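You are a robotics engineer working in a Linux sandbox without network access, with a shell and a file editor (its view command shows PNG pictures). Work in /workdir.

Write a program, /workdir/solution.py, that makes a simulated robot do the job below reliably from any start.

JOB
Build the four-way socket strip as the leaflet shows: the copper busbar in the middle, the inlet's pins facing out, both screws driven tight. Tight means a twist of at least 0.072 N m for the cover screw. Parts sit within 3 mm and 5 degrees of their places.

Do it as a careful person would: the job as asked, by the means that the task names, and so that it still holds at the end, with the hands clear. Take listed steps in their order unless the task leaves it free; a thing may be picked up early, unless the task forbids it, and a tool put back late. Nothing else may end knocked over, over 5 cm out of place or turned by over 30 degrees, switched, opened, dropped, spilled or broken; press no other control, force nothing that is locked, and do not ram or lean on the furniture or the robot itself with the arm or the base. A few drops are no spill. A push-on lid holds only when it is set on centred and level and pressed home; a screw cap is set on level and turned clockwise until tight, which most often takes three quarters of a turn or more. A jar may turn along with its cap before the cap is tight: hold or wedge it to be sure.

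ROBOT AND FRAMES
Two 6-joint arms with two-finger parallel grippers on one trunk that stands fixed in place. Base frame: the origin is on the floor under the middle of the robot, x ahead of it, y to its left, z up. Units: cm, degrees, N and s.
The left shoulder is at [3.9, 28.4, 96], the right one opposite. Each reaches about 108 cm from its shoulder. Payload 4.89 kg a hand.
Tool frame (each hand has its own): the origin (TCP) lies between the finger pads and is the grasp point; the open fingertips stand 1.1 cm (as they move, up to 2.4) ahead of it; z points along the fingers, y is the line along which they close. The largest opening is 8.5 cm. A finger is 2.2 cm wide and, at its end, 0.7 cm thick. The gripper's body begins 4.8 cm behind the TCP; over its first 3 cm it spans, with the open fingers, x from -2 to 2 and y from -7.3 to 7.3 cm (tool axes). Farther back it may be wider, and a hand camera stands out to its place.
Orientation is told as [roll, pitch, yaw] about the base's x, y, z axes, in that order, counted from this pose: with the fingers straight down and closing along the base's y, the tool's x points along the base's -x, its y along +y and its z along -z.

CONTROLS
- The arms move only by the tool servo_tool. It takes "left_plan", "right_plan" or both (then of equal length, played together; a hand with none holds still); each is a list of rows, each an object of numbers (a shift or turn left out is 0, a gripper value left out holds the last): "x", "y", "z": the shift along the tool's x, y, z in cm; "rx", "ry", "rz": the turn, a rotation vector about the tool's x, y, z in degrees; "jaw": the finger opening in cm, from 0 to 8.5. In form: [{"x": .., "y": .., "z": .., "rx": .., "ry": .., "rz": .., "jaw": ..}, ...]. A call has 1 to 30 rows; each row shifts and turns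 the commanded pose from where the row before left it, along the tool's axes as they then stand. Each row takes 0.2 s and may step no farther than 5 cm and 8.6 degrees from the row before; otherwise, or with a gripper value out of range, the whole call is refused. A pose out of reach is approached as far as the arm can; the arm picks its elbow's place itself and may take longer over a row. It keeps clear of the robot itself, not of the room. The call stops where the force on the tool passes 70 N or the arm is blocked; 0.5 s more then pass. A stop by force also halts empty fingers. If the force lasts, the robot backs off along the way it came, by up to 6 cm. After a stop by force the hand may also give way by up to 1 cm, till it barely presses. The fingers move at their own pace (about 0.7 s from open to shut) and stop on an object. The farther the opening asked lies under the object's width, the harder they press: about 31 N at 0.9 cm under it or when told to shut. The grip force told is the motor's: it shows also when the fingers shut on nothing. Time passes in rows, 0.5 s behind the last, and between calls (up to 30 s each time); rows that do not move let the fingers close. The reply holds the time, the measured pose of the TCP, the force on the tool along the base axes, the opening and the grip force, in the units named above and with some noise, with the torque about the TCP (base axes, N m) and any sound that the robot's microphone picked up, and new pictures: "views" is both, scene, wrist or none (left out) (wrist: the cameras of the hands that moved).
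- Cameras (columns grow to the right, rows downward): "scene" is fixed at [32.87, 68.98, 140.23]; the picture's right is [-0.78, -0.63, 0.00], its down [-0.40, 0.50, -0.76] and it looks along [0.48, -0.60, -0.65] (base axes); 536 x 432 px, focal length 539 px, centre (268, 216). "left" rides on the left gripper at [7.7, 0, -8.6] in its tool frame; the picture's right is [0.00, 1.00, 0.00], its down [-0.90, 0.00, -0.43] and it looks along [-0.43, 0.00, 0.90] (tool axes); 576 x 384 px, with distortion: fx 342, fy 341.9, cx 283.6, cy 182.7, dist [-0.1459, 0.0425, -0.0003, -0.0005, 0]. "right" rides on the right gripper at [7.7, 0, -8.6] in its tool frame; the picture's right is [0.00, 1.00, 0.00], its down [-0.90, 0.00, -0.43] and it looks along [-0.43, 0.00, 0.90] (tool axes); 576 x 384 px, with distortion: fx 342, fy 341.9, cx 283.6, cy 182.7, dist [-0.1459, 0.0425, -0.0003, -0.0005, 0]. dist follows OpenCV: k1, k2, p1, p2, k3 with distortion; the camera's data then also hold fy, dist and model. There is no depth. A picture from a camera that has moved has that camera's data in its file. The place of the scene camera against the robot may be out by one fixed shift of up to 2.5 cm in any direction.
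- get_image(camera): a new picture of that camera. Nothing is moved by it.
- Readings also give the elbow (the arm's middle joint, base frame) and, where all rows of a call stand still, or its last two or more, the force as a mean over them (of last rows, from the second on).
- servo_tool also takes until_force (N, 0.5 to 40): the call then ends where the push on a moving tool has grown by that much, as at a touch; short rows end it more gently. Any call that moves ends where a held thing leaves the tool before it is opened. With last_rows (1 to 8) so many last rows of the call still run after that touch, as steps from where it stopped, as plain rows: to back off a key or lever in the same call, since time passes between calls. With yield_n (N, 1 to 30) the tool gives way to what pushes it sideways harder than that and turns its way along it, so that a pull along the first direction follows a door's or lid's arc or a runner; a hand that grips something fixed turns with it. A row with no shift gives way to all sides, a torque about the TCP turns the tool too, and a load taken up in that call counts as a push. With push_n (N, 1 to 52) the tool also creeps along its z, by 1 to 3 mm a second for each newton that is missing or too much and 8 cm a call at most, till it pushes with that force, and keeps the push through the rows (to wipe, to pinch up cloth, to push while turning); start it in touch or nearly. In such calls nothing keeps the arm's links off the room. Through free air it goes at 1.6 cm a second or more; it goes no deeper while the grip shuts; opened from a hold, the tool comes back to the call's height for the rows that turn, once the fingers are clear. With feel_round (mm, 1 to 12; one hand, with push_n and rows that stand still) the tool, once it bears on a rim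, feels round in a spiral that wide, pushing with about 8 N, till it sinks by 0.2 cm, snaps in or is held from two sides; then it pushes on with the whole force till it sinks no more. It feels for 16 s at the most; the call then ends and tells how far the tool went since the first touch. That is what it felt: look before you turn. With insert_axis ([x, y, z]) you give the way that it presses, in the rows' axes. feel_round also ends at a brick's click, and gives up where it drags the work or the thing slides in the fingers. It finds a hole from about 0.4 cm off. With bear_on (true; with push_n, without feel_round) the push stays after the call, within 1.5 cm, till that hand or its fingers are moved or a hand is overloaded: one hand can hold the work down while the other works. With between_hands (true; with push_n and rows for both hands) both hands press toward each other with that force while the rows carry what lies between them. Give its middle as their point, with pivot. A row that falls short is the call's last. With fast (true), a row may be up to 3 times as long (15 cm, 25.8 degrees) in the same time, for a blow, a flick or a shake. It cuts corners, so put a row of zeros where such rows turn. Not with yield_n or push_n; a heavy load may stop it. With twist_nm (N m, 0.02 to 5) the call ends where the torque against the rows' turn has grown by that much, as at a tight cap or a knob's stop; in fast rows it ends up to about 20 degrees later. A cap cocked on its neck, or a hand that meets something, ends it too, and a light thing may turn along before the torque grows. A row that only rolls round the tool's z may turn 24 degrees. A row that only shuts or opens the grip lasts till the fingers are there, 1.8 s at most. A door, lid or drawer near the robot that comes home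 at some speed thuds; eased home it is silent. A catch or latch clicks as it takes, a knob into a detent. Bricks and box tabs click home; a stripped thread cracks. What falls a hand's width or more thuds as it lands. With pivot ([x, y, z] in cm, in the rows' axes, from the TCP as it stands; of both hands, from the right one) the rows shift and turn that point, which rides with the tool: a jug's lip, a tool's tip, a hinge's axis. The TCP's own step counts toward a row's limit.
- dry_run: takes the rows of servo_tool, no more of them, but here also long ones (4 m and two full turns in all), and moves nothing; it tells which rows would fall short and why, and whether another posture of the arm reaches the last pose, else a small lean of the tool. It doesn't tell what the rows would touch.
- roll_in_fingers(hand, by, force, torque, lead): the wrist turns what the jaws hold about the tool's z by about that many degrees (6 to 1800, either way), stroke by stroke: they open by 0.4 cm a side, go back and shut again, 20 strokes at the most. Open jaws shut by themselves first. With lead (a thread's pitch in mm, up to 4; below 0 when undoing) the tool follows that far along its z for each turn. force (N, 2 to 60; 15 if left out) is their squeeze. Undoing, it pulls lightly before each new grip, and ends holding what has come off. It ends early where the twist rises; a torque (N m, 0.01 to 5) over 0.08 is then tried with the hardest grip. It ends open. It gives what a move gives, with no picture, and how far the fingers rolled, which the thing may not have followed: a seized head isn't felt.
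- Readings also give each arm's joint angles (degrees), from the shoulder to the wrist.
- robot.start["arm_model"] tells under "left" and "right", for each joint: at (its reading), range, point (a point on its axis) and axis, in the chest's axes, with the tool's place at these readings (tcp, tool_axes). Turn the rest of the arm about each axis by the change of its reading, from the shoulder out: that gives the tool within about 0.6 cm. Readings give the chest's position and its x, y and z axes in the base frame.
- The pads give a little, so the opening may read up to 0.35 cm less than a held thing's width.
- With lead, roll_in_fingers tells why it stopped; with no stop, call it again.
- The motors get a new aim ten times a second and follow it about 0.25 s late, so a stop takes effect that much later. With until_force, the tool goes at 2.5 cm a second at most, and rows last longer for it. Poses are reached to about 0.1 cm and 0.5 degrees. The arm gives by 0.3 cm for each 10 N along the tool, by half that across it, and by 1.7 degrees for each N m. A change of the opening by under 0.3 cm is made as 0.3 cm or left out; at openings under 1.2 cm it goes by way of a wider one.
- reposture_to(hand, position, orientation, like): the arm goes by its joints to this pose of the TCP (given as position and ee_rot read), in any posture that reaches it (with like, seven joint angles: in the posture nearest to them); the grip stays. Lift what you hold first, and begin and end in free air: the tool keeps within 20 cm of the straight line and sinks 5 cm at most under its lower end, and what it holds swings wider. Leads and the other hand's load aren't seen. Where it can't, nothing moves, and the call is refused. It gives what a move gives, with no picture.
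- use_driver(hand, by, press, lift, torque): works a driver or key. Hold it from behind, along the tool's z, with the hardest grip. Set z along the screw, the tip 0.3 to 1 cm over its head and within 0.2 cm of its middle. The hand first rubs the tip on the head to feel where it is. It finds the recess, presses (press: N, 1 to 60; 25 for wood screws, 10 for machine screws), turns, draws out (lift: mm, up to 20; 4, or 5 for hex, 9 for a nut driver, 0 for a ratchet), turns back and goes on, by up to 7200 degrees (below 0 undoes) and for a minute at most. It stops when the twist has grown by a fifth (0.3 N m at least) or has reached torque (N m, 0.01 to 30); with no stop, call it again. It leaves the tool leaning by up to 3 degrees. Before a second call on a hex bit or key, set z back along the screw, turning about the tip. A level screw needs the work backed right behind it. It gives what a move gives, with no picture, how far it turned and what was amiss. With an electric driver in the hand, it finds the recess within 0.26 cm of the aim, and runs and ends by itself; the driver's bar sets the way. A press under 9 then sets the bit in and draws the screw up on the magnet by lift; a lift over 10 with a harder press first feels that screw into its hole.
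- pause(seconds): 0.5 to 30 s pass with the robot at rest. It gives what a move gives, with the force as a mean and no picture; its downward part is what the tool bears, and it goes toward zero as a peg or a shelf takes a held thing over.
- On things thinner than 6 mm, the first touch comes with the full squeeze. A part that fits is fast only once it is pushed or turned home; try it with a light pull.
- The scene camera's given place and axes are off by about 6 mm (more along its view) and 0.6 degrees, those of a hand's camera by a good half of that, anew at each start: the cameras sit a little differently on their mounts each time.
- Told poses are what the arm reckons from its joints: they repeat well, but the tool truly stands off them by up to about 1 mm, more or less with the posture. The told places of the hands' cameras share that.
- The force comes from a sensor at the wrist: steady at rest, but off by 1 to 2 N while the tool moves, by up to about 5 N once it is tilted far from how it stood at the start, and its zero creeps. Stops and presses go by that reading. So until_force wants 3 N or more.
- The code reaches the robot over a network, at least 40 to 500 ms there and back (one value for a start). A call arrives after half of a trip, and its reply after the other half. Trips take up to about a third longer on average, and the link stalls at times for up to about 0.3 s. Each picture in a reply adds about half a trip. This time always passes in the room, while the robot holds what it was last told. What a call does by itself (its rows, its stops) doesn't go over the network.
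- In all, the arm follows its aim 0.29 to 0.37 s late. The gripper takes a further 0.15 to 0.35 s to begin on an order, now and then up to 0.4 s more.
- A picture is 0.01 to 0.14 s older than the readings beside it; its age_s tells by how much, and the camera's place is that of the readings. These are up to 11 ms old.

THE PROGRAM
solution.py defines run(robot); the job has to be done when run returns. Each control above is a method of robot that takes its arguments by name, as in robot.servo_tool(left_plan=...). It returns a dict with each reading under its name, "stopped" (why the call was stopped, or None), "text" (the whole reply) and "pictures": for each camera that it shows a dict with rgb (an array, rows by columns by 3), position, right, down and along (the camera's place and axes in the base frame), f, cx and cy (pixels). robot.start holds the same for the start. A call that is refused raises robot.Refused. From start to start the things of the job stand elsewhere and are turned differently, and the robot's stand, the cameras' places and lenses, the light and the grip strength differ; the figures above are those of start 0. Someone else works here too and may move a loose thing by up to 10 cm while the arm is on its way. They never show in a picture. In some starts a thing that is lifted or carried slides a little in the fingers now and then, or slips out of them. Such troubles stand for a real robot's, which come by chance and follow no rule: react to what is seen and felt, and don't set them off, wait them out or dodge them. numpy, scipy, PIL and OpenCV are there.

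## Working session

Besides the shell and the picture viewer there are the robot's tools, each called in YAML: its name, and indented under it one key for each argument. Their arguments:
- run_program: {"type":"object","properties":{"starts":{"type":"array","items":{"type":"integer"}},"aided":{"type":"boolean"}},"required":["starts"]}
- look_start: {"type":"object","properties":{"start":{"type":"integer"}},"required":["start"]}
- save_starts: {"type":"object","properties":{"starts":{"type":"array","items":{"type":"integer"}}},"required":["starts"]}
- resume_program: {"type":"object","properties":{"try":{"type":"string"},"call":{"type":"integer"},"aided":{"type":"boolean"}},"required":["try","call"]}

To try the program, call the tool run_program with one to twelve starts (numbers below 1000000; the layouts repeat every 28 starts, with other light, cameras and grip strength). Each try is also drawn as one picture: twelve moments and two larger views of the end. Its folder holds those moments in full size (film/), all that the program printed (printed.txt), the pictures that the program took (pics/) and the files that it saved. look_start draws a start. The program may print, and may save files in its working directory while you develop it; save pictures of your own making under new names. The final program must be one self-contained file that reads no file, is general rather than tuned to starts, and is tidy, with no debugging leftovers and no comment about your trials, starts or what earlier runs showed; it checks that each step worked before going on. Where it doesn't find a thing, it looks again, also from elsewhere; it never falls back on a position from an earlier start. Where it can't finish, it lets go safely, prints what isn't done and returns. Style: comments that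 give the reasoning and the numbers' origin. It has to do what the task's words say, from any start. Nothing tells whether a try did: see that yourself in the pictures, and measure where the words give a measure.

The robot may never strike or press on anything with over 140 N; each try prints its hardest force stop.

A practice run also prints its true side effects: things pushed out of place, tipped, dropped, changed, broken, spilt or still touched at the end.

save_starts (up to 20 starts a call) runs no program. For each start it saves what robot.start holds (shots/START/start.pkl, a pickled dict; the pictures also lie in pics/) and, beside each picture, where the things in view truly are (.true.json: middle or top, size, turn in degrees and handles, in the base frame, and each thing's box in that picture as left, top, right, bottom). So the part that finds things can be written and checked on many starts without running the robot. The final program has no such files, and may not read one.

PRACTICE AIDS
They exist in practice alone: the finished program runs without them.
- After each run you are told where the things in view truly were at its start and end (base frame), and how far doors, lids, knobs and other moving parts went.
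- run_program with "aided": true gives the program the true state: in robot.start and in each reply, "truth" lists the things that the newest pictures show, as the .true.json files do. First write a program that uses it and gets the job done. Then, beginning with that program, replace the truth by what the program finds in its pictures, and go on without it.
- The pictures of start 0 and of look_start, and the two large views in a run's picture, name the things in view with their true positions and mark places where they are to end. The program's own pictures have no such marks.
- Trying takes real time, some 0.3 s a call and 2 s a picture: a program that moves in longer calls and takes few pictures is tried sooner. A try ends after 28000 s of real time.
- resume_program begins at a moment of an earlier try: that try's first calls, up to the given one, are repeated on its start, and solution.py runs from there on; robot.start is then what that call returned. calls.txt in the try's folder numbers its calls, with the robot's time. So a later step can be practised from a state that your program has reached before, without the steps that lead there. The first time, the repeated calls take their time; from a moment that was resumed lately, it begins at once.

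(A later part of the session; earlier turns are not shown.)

```bash
cd /workdir && cat src/40_views.py src/50_hands.py
```

```text
# ---------------------------------------------------------------------------------------------
# Seeing: models are laid over the hand cameras' pictures and pulled onto the edges there
# ---------------------------------------------------------------------------------------------

# Spreads (shifts, then turns) by which a fit may move a thing.
ON_BENCH = (1, 1, 0.005, 0.01, 0.01, 20)
ANY_POSE = (1, 1, 1, 15, 15, 20)


def tip_reach(opening):
    """How far the fingertips stand ahead of the TCP; they swing on links 5.7 cm long."""
    return 2.4 - 5.7 + math.sqrt(5.7 ** 2 - ((opening - 1.3) / 2) ** 2)


def finger_boxes(opening, margin=0.0):
    """Pads, their backings, knuckles and links in the tool frame, as the other hand sees them."""
    tip = tip_reach(opening)
    boxes = [(2.2, 0, 0.7, 3.75, 0), (1.6, 0.7, 1.35, 3.75, 0.55), (3, 0, 3.3, 6, 3.7), (4, 1, 3.9, 11, 5.6)]
    return [(oblong(width + 2 * margin, outer - inner + 2 * margin, 0, side * (opening + inner + outer) / 2),
             tip - back - margin, tip - front + margin)
            for width, inner, outer, back, front in boxes for side in (-1, 1)]


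class View:
    """A picture of a hand's camera.

    The camera's place is reckoned from the tool's, so that the two share their errors.
    """

    def __init__(self, picture, hand):
        self.picture, self.hand, self.tool = picture, hand, hand.pose
        self.fingers = Solid(finger_boxes(hand.opening + 0.3, 0.15) + [(oblong(4.4, 9), -9, -4.4)])
        self.image = cv2.GaussianBlur(picture["rgb"].astype(np.float32), (0, 0), 0.7)
        self.height, self.width = self.image.shape[:2]
        self.colours = self._colour_cells()

    def _colour_cells(self):
        red, green, blue = np.moveaxis(np.log(self.image + 8), 2, 0)
        colour = np.dstack([red - green, blue - green, (red + green + blue) / 3])
        mat = (colour[..., 0] < -0.2) & (colour[..., 1] < 0.1) & (green > 3.6)
        usual = np.median(colour[mat], axis=0) if mat.sum() > 500 else np.array([-0.35, -0.14, 4.5])
        mat &= (np.abs(colour - usual) < (0.15, 0.1, 0.8)).all(2)
        # Shadows and glare change slowly over the bench, so the mat's brightness is taken locally.
        sums = cv2.blur(np.dstack([mat * (colour[..., 2] - usual[2]), mat]), (121, 121))
        colour -= usual
        colour[..., 2] -= sums[..., 0] / (sums[..., 1] + 0.02)
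        cell = np.round((colour - COLOUR_LOW) / COLOUR_STEP).astype(int)
        return np.ravel_multi_index(np.moveaxis(cell, 2, 0), COLOUR_CELLS, mode="clip").astype(np.int32)

    @property
    def camera(self):
        return self.tool @ self.hand.mount

    def pixels(self, points):
        seen = apply(inverse(self.camera), points)
        x, y = np.moveaxis(seen[..., :2] / np.maximum(seen[..., 2:], 0.1), -1, 0)
        k1, k2, p1, p2, k3 = self.picture["dist"]
        r = np.minimum(x * x + y * y, 2.0)  # the lens model only holds as far as the corners
        radial = 1 + r * (k1 + r * (k2 + r * k3))
        u = x * radial + 2 * p1 * x * y + p2 * (r + 2 * x * x)
        v = y * radial + 2 * p2 * x * y + p1 * (r + 2 * y * y)
        return np.stack([self.picture["f"] * u + self.picture["cx"], self.picture["fy"] * v + self.picture["cy"]], -1)

    def shows(self, points, others=()):
        """Which points lie in the picture with neither the fingers nor `others` in front."""
        pixels = self.pixels(points)
        shown = ((pixels > 4) & (pixels < (self.width - 5, self.height - 5))).all(1)
        for solid, T in [(self.fingers, self.tool), *others]:
            back = inverse(T)
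            shown[shown] = ~solid.hides(apply(back, points[shown]), apply(back, self.camera[:3, 3]))
        return shown

    def covered_by(self, others):
        """Mask of the pixels that belong to these things, with a seam of 2 pixels."""
        mask = np.zeros((self.height, self.width), np.uint8)
        for solid, T in others:
            for corners in solid.corners:
                a, b = np.split(apply(T, corners), 2)
                for part in np.linspace(0, 0.75, 4):  # in pieces, since the lens bends long edges
                    ring = np.vstack([c + share * (np.roll(c, 1, 0) - c) for c in (a, b) for share in (part, part + 0.25)])
                    cv2.fillConvexPoly(mask, cv2.convexHull(np.round(self.pixels(ring)).astype(np.int32)), 1)
        return cv2.dilate(mask, np.ones((5, 5), np.uint8)) > 0

    def paint_at(self, pixels, paint):
        u, v = np.moveaxis(np.round(pixels).astype(int), -1, 0)
        return PAINT_TABLE[paint, self.colours[np.clip(v, 0, self.height - 1), np.clip(u, 0, self.width - 1)]]

    def shades_at(self, pixels):
        """The logarithms of red, green and blue at a table of pixels."""
        return np.log(cv2.remap(self.image, pixels.astype(np.float32), None, cv2.INTER_LINEAR) + 8)


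class Edges:
    """The edge points of a shape that one view shows, about three pixels apart."""

    def __init__(self, view, shape, T, others=()):
        self.view, self.shape = view, shape
        eye = apply(inverse(T), view.camera[:3, 3])
        self.pixels_per_cm = view.picture["f"] / length(eye - shape.middle)
        index, outline = shape.facing(eye, self.pixels_per_cm * shape.SPACING / 2.5)
        shown = view.shows(apply(T, shape.points[index]), others)
        self.index, self.outline = index[shown], outline[shown]

    def match(self, T, reach, by_paint=False):
        """Seeks each point's edge up to `reach` pixels across it.

        By paint, only the outline is sought, as the place where the thing's colour ends: that is
        coarse, but is not led astray by other edges. Returns the points, the pixels that each moves
        across its edge per cm of shift, the pixels that it has to move, and how sure that is.
        """
        view, shape, index = self.view, self.shape, self.index
        points = apply(T, shape.points[index])
        at = view.pixels(points)
        rates = np.stack([view.pixels(points + 0.01 * axis) - at for axis in AXES], -1) / 0.01 @ T[:3, :3]
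        along = unit(np.einsum("npk,nk->np", rates, shape.tangents[index]))
        across = np.c_[-along[:, 1], along[:, 0]]
        rate = np.einsum("npk,np->nk", rates, across)
        outward = np.where(self.outline[:, None], (shape.face1 + shape.face2)[index], shape.brighter[index])
        side = np.sign((rate * outward).sum(1))[:, None]
        # A rounded edge's outline lies inside that of a sharp one.
        inset = sum(np.abs((rate * face[index]).sum(1)) for face in (shape.face1, shape.face2)) - length(rate)
        at = at - (shape.ROUNDING * inset * (self.outline & ~shape.smooth[index]))[:, None] * side * across
        steps = np.arange(-reach - 1, reach + 1.1, 0.5)
        lines = at[:, None] + steps[:, None] * across[:, None]
        lines = np.stack([lines + k * along[:, None] for k in (-1, 0, 1)]).astype(np.float32)
        paint = shape.paint[index, None]
        self.painted = view.paint_at(at[:, None] - side[..., None] * across[:, None] * [[0.8], [1.6], [2.6]], paint).max(1)
        if by_paint:
            profile = ndimage.gaussian_filter1d(view.paint_at(lines, paint).mean(0), 1.5, axis=1)
            slope = np.maximum(-side * (profile[:, 2:] - profile[:, :-2]), 0) * self.outline[:, None] * 50
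        else:
            profile = sum(cv2.remap(view.image, line, None, cv2.INTER_CUBIC) for line in lines) / 3
            change = profile[:, 2:] - profile[:, :-2]
            hole = (side != 0) & ~self.outline[:, None]  # a hole is darker than its rim
            slope = np.where(hole, np.maximum(side * change.sum(2) / math.sqrt(3), 0), length(change))
        before, slope, after, steps = slope[:, :-2], slope[:, 1:-1], slope[:, 2:], steps[2:-2]
        peak = (slope >= before) & (slope > after)
        best = np.arange(len(index)), np.argmax(peak * np.sqrt(slope) * np.exp(-0.5 * (steps / reach) ** 2), axis=1)
        between = 0.5 * (before - after)[best] / np.minimum((before - 2 * slope + after)[best], -1e-6)
        sure = peak[best] * np.clip((slope[best] - 2) / 8, 0, 1)  # the grain makes slopes of about 2
        return points, rate @ T[:3, :3].T, steps[best[1]] + 0.5 * np.clip(between, -1, 1), sure


def pose_rates(points, rate, frame):
    """Pixels per cm and per degree when the points shift and turn in the given frame."""
    turn = np.radians(np.cross(points - frame[:3, 3], rate))
    return np.hstack([rate @ frame[:3, :3], turn @ frame[:3, :3]])


def robust_step(rates, misses, sure, reach, spread, so_far, worth=150):
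    """Least squares that discounts stray edges and holds the sum of the steps to `spread`."""
    stiffness = 1 / np.square(spread)
    sure = sure * min(1, worth / len(sure))  # neighbouring points err alike, so more tell no more
    step = np.zeros(len(spread))
    for _ in range(5):
        weight = sure / (1 + ((misses - rates @ step) / (0.25 * reach)) ** 2)
        step = np.linalg.solve(rates.T @ (rates * weight[:, None]) + np.diag(stiffness),
                               rates.T @ (weight * misses) - stiffness * so_far)
    return step


def fit(shape, T, views, spread=ON_BENCH, others=(), doubt=0.0, frame=None):
    """The pose near T in which the shape lies on the pictures' edges, and how well, from 0 to 1.

    `doubt` is how many cm T may be off. `spread` is told in `frame`, or about the shape's middle.
    """
    frame = pose(apply(T, shape.middle)) if frame is None else frame
    rounds = [(doubt * share, True) for share in (1, 1, 0.6, 0.4) if doubt]
    rounds += [(0.15, False), (0.1, False), (0, False), (0, False)]
    so_far, edges = np.zeros(6), []
    for number, (slack, by_paint) in enumerate(rounds):
        if number % 2 == 0:
            edges = [e for e in (Edges(view, shape, T, others) for view in views) if len(e.index) > 8]
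        if not edges:
            return T, 0.0
        reach = max(2, min(25, round(slack * max(e.pixels_per_cm for e in edges))))
        points, rate, misses, sure = map(np.concatenate, zip(*[e.match(T, reach, by_paint) for e in edges]))
        step = robust_step(pose_rates(points, rate, frame), misses, sure, reach, spread, so_far)
        T = frame @ pose(step[:3], step[3:]) @ inverse(frame) @ T
        frame = frame @ pose(step[:3])
        so_far += step
    outline = np.concatenate([e.outline for e in edges])
    found = sure / (1 + (misses / np.maximum(0.9, 0.045 * length(rate))) ** 4)
    painted = np.concatenate([e.painted for e in edges])
    return T, float(np.average(np.where(outline, found * painted, found), weights=np.where(outline, 1, 0.5)))


def fit_in_jaws(shape, T, view, others, pads):
    """Like `fit` for a held thing, which is squared by the `pads` and can only be off along their x.

    Seen from so near, a dark thing's colours tell little, so it is judged by the share of those
    edges that a slide would have moved.
    """
    fits, skew = [], 3 if shape is SCREW else 0.1  # a screw's head is too short to be squared well
    for slide in (0, -0.15, 0.15, -0.3, 0.3):
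        found, _ = fit(shape, shifted(T, slide * pads[:3, 0]), [view], (0.1, 0.05, 0.01, 0.03, 0.05, skew), others, frame=pads)
        edges = Edges(view, shape, found, others)
        if len(edges.index) > 8:
            _, rate, misses, sure = edges.match(found, 3)
            fits.append((found, np.average(sure * (np.abs(misses) < 1.5), weights=np.abs(rate @ view.camera[:3, 1]))))
    return max(fits + [(T, 0.0)], key=lambda found: found[1] - 0.5 * length((found[0] - T)[:3, 3]))


def mark_contrast(kind, T, views, others):
    """How plainly a kind's marks show at T: about 0.1 if they are missing, over 0.4 if they are there."""
    contrasts, weights = [0.25], [0.5]  # what is told of marks that are out of sight
    for view in views:
        eye = apply(inverse(T), view.camera[:3, 3])
        facing = T @ flat(0, 0, 0, math.degrees(math.atan2(eye[1], eye[0]))) if kind is SCREW else T
        points = apply(facing, kind.marks)
        pixels = view.pixels(points)
        shades = view.shades_at(pixels)
        sharp = np.clip(length(pixels[:, 1] - pixels[:, 2]) / 2 - 2.5, 0, 1)  # the blur is about three pixels wide
        contrasts += [*length(shades[:, 1:] - shades[:, :1]).min(1)]
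        weights += [*sharp * view.shows(points[:, 0], [(kind, facing), *others])]
    return np.average(contrasts, weights=weights)


def right_way_round(kind, T, views, others):
    """T, or the pose with half a turn more on the bench if the marks show clearly better there."""
    other = turned(T, 180 * UP, apply(T, kind.middle))
    if len(kind.marks) and mark_contrast(kind, other, views, others) > mark_contrast(kind, T, views, others) + 0.1:
        return other
    return T


def calibrate(hand, shape, T, views):
    """Corrects the camera's mount so that all views put the shape in one place.

    The arm errs by up to 1 mm with its posture, so each view may shift the shape by that much.
    Returns the place and the share of edges that agree to within a pixel.
    """
    spread = (1, 1, 0.001, 0.01, 0.01, 5) + (0.5, 0.5, 0.8, 0.6, 0.6, 0.6) + (0.15,) * 3 * len(views)
    so_far = np.zeros(len(spread))
    for reach, by_paint in [(25, True), (20, True), (12, True), (8, True), (5, False), (3, False)] + 3 * [(2, False)]:
        matches = []
        for view, own, shift in zip(views, np.eye(len(views)), so_far[12:].reshape(-1, 3)):
            edges = Edges(view, shape, shifted(T, shift))
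            if len(edges.index) > 8:
                points, rate, misses, sure = edges.match(shifted(T, shift), reach, by_paint)
                rates = [pose_rates(points, rate, T), -pose_rates(points, rate, view.camera), np.kron(own, rate)]
                matches.append((np.hstack(rates), misses, sure))
        rates, misses, sure = map(np.concatenate, zip(*matches))
        step = robust_step(rates, misses, sure, reach, spread, so_far, 900)
        T = T @ pose(step[:3], step[3:6])
        hand.mount = hand.mount @ pose(step[6:9], step[9:12])
        so_far += step
    return T, float(np.mean(sure * (np.abs(misses) < 1)))


def grid_over(area, cell):
    return np.stack(np.meshgrid(np.arange(*area[0], cell), np.arange(*area[1], cell), indexing="ij"), -1)


def paint_signs(views, points, paints, others):
    """Each view's sign of these paints at a grid of points; NaN where it shows `others` or nothing."""
    flat_points = points.reshape(-1, 3)
    signs = np.full((len(views), len(flat_points)), np.nan, np.float32)
    for sign, view in zip(signs, views):
        shown = view.shows(flat_points)
        pixels = view.pixels(flat_points[shown])
        covered = view.covered_by(others)[tuple(np.round(pixels[:, ::-1].T).astype(int))]
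        sign[shown] = np.where(covered, np.nan, np.max([view.paint_at(pixels, paint) for paint in paints], axis=0))
    return signs.reshape(-1, *points.shape[:-1])


def likely_places(kind, rest, views, area, floor, others, count):
    """Poses at which the bench, seen from above, shows a patch of that kind's size and colour.

    `floor` gives the height under points, and NaN where nothing can lie.
    """
    size = np.ptp(apply(rest, kind.hull), axis=0)[:2]
    cell = 0.2 if size.min() < 1.5 else 0.3 if size.min() < 5 else 0.5
    grid = grid_over(area, cell)
    level = apply(rest, kind.middle)[2] if kind is SCREW else apply(rest, kind.corners[0])[:, 2].max() - 0.1
    signs = paint_signs(views, np.dstack([grid, np.nan_to_num(floor(grid)) + level]), kind.paints, others)
    # What lies at another height shows at other places from view to view, hence the least sign.
    mean = np.nansum(signs, 0) / np.maximum(np.isfinite(signs).sum(0), 1)
    patch = (mean + np.nan_to_num(np.fmin.reduce(signs))).astype(np.float32) / 2
    half = int(length(size) / 2 / cell) + 4
    offsets = cell * np.stack(np.mgrid[-half:half + 1, -half:half + 1], -1)
    yaws = np.linspace(0, 180, max(6, int(3 * size.max())), endpoint=False)
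    answers = []
    for yaw in yaws:
        outside = (np.abs(offsets @ flat(0, 0, 0, yaw)[:2, :2]) - size / 2).max(2) / cell
        inner, rim = np.clip(0.5 - outside, 0, 1), (outside > 1) & (outside < 3.5)
        answers.append(cv2.filter2D(patch, -1, inner / inner.sum() - 0.7 * rim / rim.sum()))
    answer = np.max(answers, 0) * np.isfinite(floor(grid))
    places = []
    while len(places) < count and answer.max() > 0.08:
        peak = np.unravel_index(np.argmax(answer), answer.shape)
        places.append(flat(*grid[peak], floor(grid[peak]), yaws[np.argmax([a[peak] for a in answers])]))
        answer[(np.abs((grid - grid[peak]) @ places[-1][:2, :2]) < 0.6 * size + 0.6).all(2)] = 0
    return places


def mat_around(footprint, size, views, others):
    """The share of bare mat in what the views show closely around a footprint of that size."""
    ring = apply(footprint, [(*point, 0) for a, b, _ in sides(oblong(*size + 1.2)) for point in np.linspace(a, b, 6)])
    signs = [view.paint_at(view.pixels(ring), PAINT_NUMBER["mat"])[view.shows(ring, others)] for view in views]
    return np.mean(np.concatenate([[1.0], *signs]) > 0.08)


def judge(kind, T, views, others):
    """A factor on the quality of a fit at a new place: thin evidence and missing marks count against it."""
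    factor = np.interp(sum(view.shows(apply(T, kind.hull), others).mean() for view in views), (0.3, 1, 2), (0.3, 0.9, 1))
    if len(kind.marks):
        contrasts = (0.25, 0.4, 0.5) if kind is SCREW else (0.1, 0.25, 0.4)
        factor *= np.interp(mark_contrast(kind, T, views, others), contrasts, (0.4, 0.9, 1))
    return factor


def search(kind, rests, views, area, floor, others, count, spread=ON_BENCH):
    """Fits of that kind at its `count` likeliest places for each way to lie, as (quality, pose).

    Unless it is sought on the bench only, just the things of its own colour are masked.
    """
    masked = [(other, T) for other, T in others if spread is ON_BENCH or set(other.paints) & set(kind.paints)]
    fits = []
    for rest in rests:
        size = np.ptp(apply(rest, kind.hull), axis=0)[:2]
        period = kind.period if abs(rest[2, 2]) > 0.9 else 360
        step = 180 if size.max() > 1.7 * size.min() else 45
        for place in likely_places(kind, rest, views, area, floor, masked, count):
            near = sorted((view for view in views if view.shows(apply(place, [0.5 * UP]), others)[0]),
                          key=lambda view: length(view.camera[:3, 3] - place[:3, 3]))[:3]
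            for yaw in range(0, period, step):
                T, quality = fit(kind, place @ flat(0, 0, 0, yaw) @ rest, near, spread, others, doubt=0.8)
                if kind is SCREW and spread is ON_BENCH:  # the edges of the leaflet and of labels look like one
                    quality *= np.interp(mat_around(T @ inverse(rest), size, near, [*others, (kind, T)]), (0.5, 0.85), (0.2, 1))
                fits.append((quality * judge(kind, T, near, others), T))
    return fits


# ---------------------------------------------------------------------------------------------
# The hands
# ---------------------------------------------------------------------------------------------


class Setback(Exception):
    """A step went wrong; looking again and trying anew may mend it."""


def tool_pose(point, yaw, tilt=0.0):
    """Fingers that close level, leaning about that line; a positive tilt lifts the camera."""
    return flat(*point, yaw) @ pose(turn=(0, tilt, 0)) @ FINGERS_DOWN


def yaw_and_tilt(T):
    return math.degrees(math.atan2(-T[0, 1], T[1, 1])), math.degrees(math.atan2(T[2, 0], -T[2, 2]))


def hand_boxes(opening):
    """The whole hand in its tool frame: fingers, body, housing, the box on that, and the camera."""
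    return finger_boxes(opening) + [(oblong(4, 14.8), -9.5, -4.7), (oblong(8, 8), -20, -9.5),
                                    (oblong(2.6, 4, -4.3), -11.8, -8), (oblong(4, 4.6, 8), -11.3, -8)]


@functools.cache
def hand_points(opening):
    """Points all over the hand's skin, closer together toward the fingertips."""
    points = []
    for outline, back, front in hand_boxes(opening):
        spacing = 0.3 if front > 0 else 0.6 if front > -4 else 1.2
        (x0, y0), (x1, y1) = outline.min(0), outline.max(0)
        lines = [np.linspace(a, b, 2 + int((b - a) / spacing)) for a, b in ((x0, x1), (y0, y1), (back, front))]
        block = np.stack(np.meshgrid(*lines, indexing="ij"), -1)
        skin = np.ones(block.shape[:3], bool)
        skin[1:-1, 1:-1, 1:-1] = False
        points.append(block[skin])
    return np.vstack(points)


class Hand:
    """One arm with its gripper and camera. Link lengths and the wrist's range are the arm model's."""

    STRETCH = 81.7  # upper arm and forearm in line
    ROLL_LIMIT = 170  # the last joint turns 175 degrees either way

    def __init__(self, robot, name):
        self.robot, self.name, self.side = robot, name, 1 if name == "left" else -1
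        self.shoulder = np.array([6.0, 42.0 * self.side, 96.0])
        self.park = tool_pose((42, 48 * self.side, 106), 0)
        self.pads = np.eye(4)  # in the tool's frame: where they last gripped, with the axes that were level then
        self.note(robot.start)
        camera = robot.start["pictures"][name]
        self.mount = inverse(self.pose) @ framed(camera["right"], camera["down"], camera["along"], camera["position"])

    def note(self, reply):
        self.pose = pose(reply[f"{self.name}_position"])
        self.pose[:3, :3] = Rotation.from_euler("xyz", reply[f"{self.name}_ee_rot"], degrees=True).as_matrix()
        self.pose = self.pose @ FINGERS_DOWN
        self.opening = reply[f"{self.name}_grip_width"]
        self.force = np.array(reply[f"{self.name}_force"])
        return reply

    @property
    def is_out(self):
        return length(self.pose[:3, 3] - self.park[:3, 3]) > 5

    def posture(self, T):
        """For a tool pose: how much farther the arm could stretch, the last joint's angle, and the
        middles of the wrist's three joints."""
        last = T[:3, 3] - 24.2 * T[:3, 2]
        out = (last - self.shoulder)[:2]
        bearing = math.atan2(out[1], out[0]) + self.side * math.asin(min(1, 13.4 / length(out)))
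        normal = np.array([-math.sin(bearing), math.cos(bearing), 0])  # of the plane in which the arm bends
        (x, y, z), (nx, ny, _) = T[:3, 2], normal
        axis = unit((-z * ny, z * nx, x * ny - y * nx))  # at right angles to the tool's z and to that normal
        middle = last - 10 * axis
        first = middle + 13.4 * self.side * normal
        roll = math.degrees(math.atan2(axis @ T[:3, 1], -axis @ T[:3, 0]))
        return self.STRETCH - length(first - self.shoulder), roll, np.array([last, middle, first])

    def reaches(self, T, spare=0.8):
        slack, roll, _ = self.posture(T)
        return spare < slack < 55 and abs(roll) < self.ROLL_LIMIT - 3 * spare

    def can_work_at(self, T):
        """Is it in reach, with the jaws level and the wrist well above the bench?"""
        return abs(T[2, 1]) < 0.3 and abs(yaw_and_tilt(T)[1]) < 62 and self.reaches(T)

    def within_reach(self, T):
        """T, drawn level toward the shoulder as far as need be."""
        for _ in range(4):
            T = shifted(T, max(0, 0.6 - self.posture(T)[0]) * unit((self.shoulder - T[:3, 3]) * (1, 1, 0)))
        return T

    def play(self, poses, jaw=None, views="none", **options):
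        """Goes through the poses. Only a touch that was asked for may stop it."""
        for first in range(0, len(poses), 30):
            chunk = poses[first:first + 30]
            steps = [inverse(a) @ b for a, b in zip([self.pose] + chunk, chunk)]
            rows = [dict(zip(("x", "y", "z", "rx", "ry", "rz"), map(float, np.r_[step[:3, 3], rotvec(step)])))
                    for step in steps]
            if jaw is not None and first == 0:
                rows[0]["jaw"] = float(np.clip(jaw, 0, 8.5))
            try:
                reply = self.note(self.robot.servo_tool(**{f"{self.name}_plan": rows}, views=views, **options))
            except self.robot.Refused as refusal:
                raise Setback(str(refusal)) from refusal
            if reply["stopped"]:
                if not options or "left the tool" in reply["stopped"]:
                    raise Setback(reply["stopped"])
                break
        return reply

    def go(self, *goals, step=2.0, **options):
        """Goes in straight lines; the last row stands still, so that the pose is read at rest."""
        poses = [self.pose]
        for goal in goals:
            way = inverse(poses[-1]) @ goal
            count = max(1, math.ceil(length(way[:3, 3]) / step), math.ceil(length(rotvec(way)) / 8))
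            poses += on_the_way(poses[-1], goal, count)
        return self.play(poses[1:] + poses[-1:], **options)

    def touch(self, goal, force=5.0, step=0.08):
        """Goes toward the goal until something resists, and tells whether something did."""
        return bool(self.go(goal, step=step, until_force=force)["stopped"])

    def lower(self, goal, beyond, step=0.1):
        """Goes down to the goal and a little beyond, slowly at the end, unless something resists."""
        return self.touch(raised(goal, 1.0), 8, 0.5) or self.touch(raised(goal, -beyond), 5, step)

    def descend(self, *goals):
        """Goes down a way that should be free, and backs off if it is not."""
        if self.go(*goals, step=0.5, until_force=8)["stopped"]:
            self.rise(2)
            raise Setback("the hand met something on its way down")

    def rise(self, by):
        self.go(raised(self.pose, 0.6 * by), self.within_reach(raised(self.pose, by)), step=0.9)

    def settle(self, goal, radius):
        """Brings the tool over the goal to within 0.3 mm, and points `radius` from it nearly as well.

        The joints stick on short moves, so every correction comes down afresh from 1 cm above,
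        and since each arrival scatters, later corrections are averaged with the earlier ones.
        """
        for trial in range(1, 6):
            shift, turn = goal[:3, 3] - self.pose[:3, 3], rotvec(goal @ inverse(self.pose))
            if length(shift[:2]) < 0.03 and abs(shift[2]) < 0.2 and length(turn) < min(0.35, 3 / radius):
                return
            share = 1 / max(1, trial - 1)
            target = shifted(turned(self.pose, turn * share, self.pose[:3, 3]), shift * share)
            self.descend(raised(target, 1), target)

    def set_jaw(self, opening):
        self.play([self.pose], jaw=opening)

    def grip(self):
        self.set_jaw(0)
        self.pads = pose((0, 0, tip_reach(self.opening) - 0.5), (0, yaw_and_tilt(self.pose)[1], 0))

    def back_off(self, by):
        self.go(self.pose @ pose((0, 0, -by)))

    def look(self):
        return View(self.play([self.pose], views="wrist")["pictures"][self.name], self)
```

```bash
cd /workdir && cat src/60_bench.py src/70_grasps.py
```

```text
# ---------------------------------------------------------------------------------------------
# The bench and what is known to be on it
# ---------------------------------------------------------------------------------------------

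BENCH_TOP = 74.0
ROOM = np.array([[40.0, 130.0], [-90.0, 90.0]])  # the part of the floor plan that is mapped
WORK_AREA = np.array([[50.0, 114.0], [-75.0, 65.0]])  # all that the arms reach of the bench
CELL = 0.1
STOCK = ([BASE, COVER, RACK, DRIVER_BLOCK, SCREW_BLOCK, DRIVER, COPPER, BRASS, BRASS] + 4 * [INSERT] + 4 * [SHUTTER]
         + [ROCKER, INLET, CUTOUT, SURGE_BLOCK, LENS, SCREW, SCREW])
LOADED = (BASE, DRIVER_BLOCK)  # things stand loose in these, so they are rather slid than lifted


class Thing:
    """A thing whose pose follows its holder: a hand, another thing or None. It is lost until seen."""

    def __init__(self, kind):
        self.kind, self.holder, self.local, self.lost = kind, None, np.eye(4), True
        self.first_taken_at = None

    def put(self, T, holder=None):
        self.holder, self.local, self.lost = holder, inverse(holder.pose) @ T if holder else T, False

    def lose(self):
        self.put(self.pose)
        self.lost = True

    @property
    def pose(self):
        return self.holder.pose @ self.local if self.holder else self.local

    @property
    def middle(self):
        return apply(self.pose, self.kind.middle)

    @property
    def root(self):
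        """The thing at the bottom of the stack that this one is part of."""
        return self.holder.root if isinstance(self.holder, Thing) else self

    def rides_on(self, holder):
        return self.holder is holder or isinstance(self.holder, Thing) and self.holder.rides_on(holder)


def cells_of(points):
    """Index of the map's cells under these points."""
    return tuple(np.clip(np.round((points[..., k] - low) / CELL).astype(int), 0, round((high - low) / CELL) - 1)
                 for k, (low, high) in enumerate(ROOM))


def round_kernel(radius, cell=CELL):
    size = 2 * round(radius / cell) + 1
    return cv2.getStructuringElement(cv2.MORPH_ELLIPSE, (size, size))


def clash(kind, T, other):
    """Would a thing of that kind at T take up the same room as the other one? Pockets don't count."""
    def inside(a, at_a, b, at_b):
        core = 0.8 * a.points[::5] + 0.2 * a.middle
        return b.contains(apply(inverse(at_b) @ at_a, np.vstack([core, 0.5 * (core + a.middle)]))).mean() > 0.15
    pair = {kind, other.kind}
    if T[2, 3] > BENCH_TOP + 0.2 and (pair & {BASE, RACK, DRIVER_BLOCK, COVER} or pair == {INSERT, SHUTTER}):
        return False
    return inside(kind, T, other.kind, other.pose) or inside(other.kind, other.pose, kind, T)


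class Obstacles:
    """The height of everything on the bench, widened by margins."""

    UNDER_JOINT = np.c_[np.vstack([disc(12), disc(6)]), np.full(40, -6)]  # the wrist's joints are 12 cm thick

    def __init__(self, heights):
        self.heights, self.widened = heights, {}

    def clear_of(self, points, margin, gap):
        if margin not in self.widened:
            self.widened[margin] = cv2.dilate(self.heights, round_kernel(margin))
        return (points[:, 2] > self.widened[margin][cells_of(points)] + gap).all()

    def admit(self, hand, T, opening, margin, gap):
        """Is there room for the hand at T, and for its wrist?"""
        return (self.clear_of(apply(T, hand_points(round(opening, 1))), margin, gap)
                and self.clear_of((hand.posture(T)[2][:, None] + self.UNDER_JOINT).reshape(-1, 3), 0.75, 1))


class Bench:
    def __init__(self):
        self.stock = [Thing(kind) for kind in STOCK]
        self.on_mat = np.ones(np.round(np.ptp(ROOM, axis=1) / CELL).astype(int), bool)
        self.clutter = np.full(self.on_mat.shape, BENCH_TOP - 0.2, np.float32)  # fingertips may graze the mat

    @property
    def things(self):
        return [thing for thing in self.stock if not thing.root.lost]

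    @property
    def lost(self):
        return [thing for thing in self.stock if thing.lost]

    def all(self, kind):
        return [thing for thing in self.stock if thing.kind is kind]

    def carried_by(self, holder):
        """The things that move with a hand or a thing, the thing itself included."""
        return [thing for thing in self.stock if thing is holder or thing.rides_on(holder)]

    def others(self, *but):
        """Kind and pose of the things, but for these and what they carry."""
        left_out = [thing for holder in but for thing in self.carried_by(holder)]
        return [(thing.kind, thing.pose) for thing in self.things if thing not in left_out]

    def shape_of(self, thing):
        """A thing's shape together with what stands in it."""
        parts = [(part.kind, inverse(thing.pose) @ part.pose) for part in self.stock
                 if part.rides_on(thing) and part.kind is not SCREW]
        return assembled(thing.kind, tuple((kind, *np.round([*T[:3, 3], yaw_of(T)], 2)) for kind, T in parts))

    def floor(self, points):
        """The bench's height at these points, and NaN beside it."""
        return np.where(self.on_mat[cells_of(points)], BENCH_TOP, np.nan)

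    def map_room(self, views):
        """Maps how far the mat goes, and what stands on it besides the known things (leaflet, bins)."""
        cell = 0.5
        grid = grid_over(ROOM, cell)
        signs = paint_signs(views, np.dstack([grid, np.full(grid.shape[:2], BENCH_TOP)]), [PAINT_NUMBER["mat"]], ())
        mat = cv2.morphologyEx(np.uint8(np.fmax.reduce(signs) > 0.5), cv2.MORPH_OPEN, round_kernel(1, cell))
        outline = cv2.fillConvexPoly(np.zeros_like(mat), cv2.convexHull(cv2.findNonZero(mat)), 1)
        known = cv2.dilate(self.heights(bare=True), round_kernel(1.5))[cells_of(grid)] > BENCH_TOP
        unknown = np.uint8((mat == 0) & ~known & (np.cumsum(outline, axis=0) > 0))
        unknown = cv2.morphologyEx(unknown, cv2.MORPH_OPEN, round_kernel(3, cell))
        # Only a thing's foot shows where it stands. It is taken to rise from there as steeply as
        # the leaflet does, the tallest of them.
        rise = np.zeros(mat.shape, np.float32)
        for row in range(1, len(rise)):
            rise[row] = unknown[row] * np.minimum(rise[row - 1] + 3 * cell, 28)
        inner = cv2.erode(outline, round_kernel(1, cell), borderValue=0)
        size = self.on_mat.shape[::-1]
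        self.on_mat = cv2.resize(inner, size, interpolation=cv2.INTER_NEAREST) > 0
        self.clutter = BENCH_TOP - 0.2 + cv2.resize(rise, size, interpolation=cv2.INTER_NEAREST)

    def heights(self, but=(), bare=False):
        heights = np.zeros_like(self.clutter)
        prisms = [apply(T, corners) for kind, T in self.others(*but) for corners in kind.corners]
        for corners in sorted(prisms, key=lambda corners: corners[:, 2].max()):
            outline = np.round((corners[:, :2] - ROOM[:, 0])[:, ::-1] * 16 / CELL).astype(np.int32)
            cv2.fillConvexPoly(heights, cv2.convexHull(outline), float(corners[:, 2].max()), shift=4)
        return heights if bare else np.maximum(heights, self.clutter)

    def obstacles(self, *but):
        return Obstacles(self.heights(but))

    def room_around(self, *but):
        """For each cell, the distance to the nearest thing or to the mat's edge."""
        free = np.uint8(self.on_mat & (self.heights(but) <= BENCH_TOP))
        return cv2.distanceTransform(free, cv2.DIST_L2, 5) * CELL

    def free_places(self, thing, rest, yaws, cost):
        """For each yaw the most open place for a thing, allowing for `cost` of its outline's points.

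        Gives (merit, pose), best first; room counts up to the 3.5 cm that the fingers can use.
        """
        grid, room = grid_over(WORK_AREA, 1.0), self.room_around(thing)
        half = np.ptp(apply(rest, thing.kind.hull), axis=0)[:2] / 2
        footprint = np.array([*itertools.product(*(np.linspace(-h, h, 2 + int(h)) for h in half))])
        places = []
        for yaw in yaws:
            points = grid[:, :, None] + footprint @ flat(0, 0, 0, yaw)[:2, :2].T
            free = room[cells_of(points)].min(2)
            merit = np.where(free > 1.1, np.minimum(free, 3.5) - cost(points), -np.inf)
            merit -= 0.02 * length(grid - thing.middle[:2])
            if thing.kind in LOADED:
                start = apply(thing.pose, np.c_[footprint, np.zeros(len(footprint))])[:, :2]
                way = [room[cells_of(start + share * (points - start))].min(2) for share in np.arange(0.2, 1, 0.2)]
                merit -= 4 * (np.min(way, axis=0) < 1)
            best = np.unravel_index(np.argmax(merit), merit.shape)
            if np.isfinite(merit[best]):
                places.append((merit[best], flat(*grid[best], BENCH_TOP, yaw) @ rest))
        return sorted(places, key=lambda place: -place[0])

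    def review(self, views):
        """Gives up as lost what these views should show plainly but don't."""
        for thing in [thing for thing in self.things if not thing.holder]:
            shape, others = self.shape_of(thing), self.others(thing)
            near = [view for view in views
                    if length(view.camera[:3, 3] - thing.middle) < 35 and view.shows(thing.middle[None], others)[0]]
            if len(near) > 1 and fit(shape, thing.pose, near, ON_BENCH, others, 0.5)[1] < 0.15:
                thing.lose()

    def take_stock(self, views, area=WORK_AREA, least=0.27, fallen=False):
        """Seeks the lost things in these views; `fallen` ones also tipped over or on top of others.

        Large things come first, so that they are no longer mistaken for small ones.
        """
        for kind in dict.fromkeys(thing.kind for thing in self.lost):
            self._accept(kind, self._in_holder(kind, views), 0.25 if kind is DRIVER else 0.45)
            lost = [thing for thing in self.all(kind) if thing.lost]
            if lost:
                shape, others = self.shape_of(lost[0]), self.others()
                fits = search(shape, kind.rests[:None if fallen else 1], views, area, self.floor, others, len(lost) + 5)
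                # A freer fit is always a little better, hence the handicap.
                fits += [(quality - 0.08, T) for quality, T in (self._on_others(shape, lost, views, area) if fallen else ())]
                self._accept(kind, fits, least)

    def _on_others(self, shape, lost, views, area):
        """Fits in any pose: where the lost things were last, and on or against other things."""
        others, tops = self.others(), cv2.dilate(self.heights(bare=True), round_kernel(0.4))
        tops = np.where(cv2.dilate(tops, round_kernel(1.5)) > 0, np.maximum(tops, BENCH_TOP), np.nan)
        fits = search(shape, lost[0].kind.rests, views, area, lambda points: tops[cells_of(points)], others, 3, ANY_POSE)
        for thing, doubt in itertools.product(lost, (0, 0.7)):
            T, quality = fit(shape, thing.pose, views, ANY_POSE, others, doubt)
            fits.append((quality * judge(shape, T, views, others), T))
        return fits

    def is_supported(self, kind, T):
        """Would it neither float nor be sunk in the bench at T?"""
        points = apply(T, kind.points)
        gaps = points[:, 2] - np.maximum(cv2.dilate(self.heights(bare=True), round_kernel(0.4))[cells_of(points)], BENCH_TOP)
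        return points[:, 2].min() > BENCH_TOP - 0.3 and gaps.min() < 0.4

    def _accept(self, kind, fits, least):
        """Gives the lost things of that kind the best of these places at which they can be."""
        for quality, T in sorted(fits, key=lambda found: -found[0]):
            thing = next((thing for thing in self.all(kind) if thing.lost), None)
            if (thing and quality > least and self.is_supported(kind, T)
                    and not any(clash(kind, T, other) for other in self.things)):
                thing.put(T, self.all(DRIVER_BLOCK)[0] if kind is DRIVER and T[2, 2] > 0.9 else None)
                thing.quality = quality  # DEV

    def _in_holder(self, kind, views):
        """Fits of the screwdriver in its block, or of a busbar in the rack."""
        def tried(shape, T):
            return fit(shape, T, views, ON_BENCH, self.others(), doubt=0.6)[::-1]

        fits = []
        for holder in self.things:
            if kind is DRIVER and holder.kind is DRIVER_BLOCK:
                fits += [tried(DRIVER, holder.pose @ flat(0, 0, BLOCK_FLOOR, yaw)) for yaw in (0, 30)]
            if kind in (COPPER, BRASS) and holder.kind is RACK:
                for y in RACK_GROOVES:
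                    metals = {metal: tried(metal, holder.pose @ pose((0, y, POCKET_FLOOR))) for metal in (COPPER, BRASS)}
                    fits += [metals[kind]] * (metals[kind] is max(metals.values(), key=lambda found: found[0]))
        return fits


# ---------------------------------------------------------------------------------------------
# Choosing a grasp
# ---------------------------------------------------------------------------------------------

UPRIGHT = (0, -10, 10, -20, 20)  # tilts at which the camera still judges a seat well
ANY_TILT = (0, -15, 15, -25, 25, -35, 35, -42, 42, -47, 47, 55)
RELEASE = 0.55  # by which the jaws open to let go; a change under 0.3 is not made truly
SKEWS = (-15, 15, -30, 30, -45, 45, -60, 60)
DEPTHS = (0.45, 0.52, 0.7, 0.85, 1.0, 1.3, 1.7, 2.2, 2.8, 3.5)  # of the fingertips under a handle's top
PAD = np.array([(x, 0, -back) for x in np.arange(-1.05, 1.1, 0.1) for back in np.arange(0.05, 3.7, 0.1)])


class Grasp(NamedTuple):
    hand: Hand
    tool: np.ndarray  # in the thing's frame as it lies
    held: np.ndarray  # the thing in the tool's frame, once the jaws have squared it
    width: float
    opening: float  # on the way in
    goal: np.ndarray


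def pad_places(half_length, foot, top, tilt, depths):
    """Ways to lay a pad on a face that reaches from `foot` to `top`.

    Each is (merit, place of the pad's tip along the face and in height). The merit grows with the
    area touched, up to the 4 square cm beyond which the grip is no firmer.
    """
    pad = apply(tool_pose((0, 0, 0), 0, tilt), PAD)[:, ::2]
    corner = -1.1 * abs(math.sin(math.radians(tilt)))
    deepest = top - foot
    for depth in sorted({min(depth, deepest) for depth in depths}):
        height = top - depth - corner
        on = pad[pad[:, 1] + height < top, 0]
        for share in (0, -0.35, 0.35, -0.7, 0.7) if len(on) else ():
            along = share * half_length - on.mean()
            area = 0.01 * np.sum(np.abs(on + along) < half_length)
            if area > min(0.3, 0.25 * half_length * deepest):
                yield 0.5 * math.log(min(area, 4)) - 0.6 * abs(share), along, height


def holds(thing, tilts, skews):
    """Ways to grip a thing as it lies, best first: (merit, tool pose, width, normal of the gripped faces)."""
    T, found = thing.pose, []
    underside = apply(T, thing.kind.hull)[:, 2].min()
    most_level = min(abs((T @ frame)[2, 1]) for frame, _ in thing.kind.handles)
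    for rank, (frame, size) in enumerate(thing.kind.handles):
        frame = T @ frame
        if abs(frame[2, 1]) > min(most_level + 0.15, 0.5):
            continue
        centre, yaw = frame[:3, 3], yaw_and_tilt(frame)[0]
        half_length, half_height = (np.abs(axis @ frame[:3, :3]) @ size / 2 for axis in (flat(0, 0, 0, yaw)[:3, 0], UP))
        low = centre[2] + half_height - underside < 0.8  # a screw is taken with the fingertips on the mat
        foot, top = ((underside + 0.02, centre[2] + 0.1) if low
                     else (max(centre[2] - half_height, underside + 0.25), centre[2] + half_height))
        off_balance = length((centre - thing.middle)[:2]) + 0.1 * (rank > 0) + 10 * abs(frame[2, 1])
        for tilt in tilts:
            for merit, along, height in pad_places(half_length, foot, top, tilt, DEPTHS[-1:] if low else DEPTHS):
                tip = tool_pose((along, 0, height), 0, tilt) @ pose((0, 0, -tip_reach(size[1])))
                found += [(merit - 0.12 * off_balance - (tilt / 50) ** 2 - abs(skew) / 30,
                           flat(*centre[:2], 0, yaw + flip + skew) @ tip, size[1], frame[:3, 1] * (-1 if flip else 1))
                          for flip in (0, 180) for skew in skews]
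    return sorted(found, key=lambda hold: -hold[0])


def plan_grasp(bench, hands, thing, goals, tilts=ANY_TILT, skews=(0,), tightest=0.3, tilt_cost=0.0):
    """The best grasp with which a hand can take the thing and leave it at one of the goals.

    With a skew the jaws come at the thing askew and square it as they shut, which lets a leaning
    hand reach farther. `tightest` is the least room that the fingers need at the goal.
    """
    with_it, without_it = bench.obstacles(), bench.obstacles(thing)
    best, best_merit = None, -np.inf

    def room(obstacles, hand, T, opening, least):
        """A bonus of up to 0.5 for the room around the hand; minus infinity if it has none."""
        return next((bonus for margin, gap, bonus in ((0.75, 0.12, 0.5), (0.3, 0.12, 0.35), (0.1, 0.12, 0.25), (0, 0, 0))
                     if margin >= least and obstacles.admit(hand, T, opening, margin, gap)), -np.inf)

    for merit, tool, width, normal in holds(thing, tilts, skews):
        if merit + 1.1 < best_merit:
            break
        able = [hand for hand in hands if hand.reaches(tool)]
        if not able or not without_it.admit(able[0], tool, width, 0.1, 0.12):
            continue
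        squaring = turn_between(normal, tool[:3, 1])
        held = inverse(tool) @ turned(thing.pose, squaring, apply(tool, tip_reach(width) * UP))
        slacks = (2.5, 4, 6) if length(squaring) > 10 else (2, 1.4, 0.9)
        for hand in able:
            openings = [width + slack for slack in slacks if width + slack < 8.6]
            bonus, opening = max((room(with_it, hand, tool, opening, 0.3), opening) for opening in openings)
            for goal in goals:
                there = goal @ inverse(held)
                total = merit + bonus - tilt_cost * abs(yaw_and_tilt(there)[1]) + 0.1 * hand.is_out
                if total + 0.5 > best_merit and hand.can_work_at(there):
                    total += room(without_it, hand, there, width + RELEASE, tightest)
                    total -= 0.0005 * abs(hand.posture(tool)[1] - hand.posture(there)[1])
                    if total > best_merit:
                        best, best_merit = Grasp(hand, inverse(thing.pose) @ tool, held, width, opening, goal), total
    return best
```

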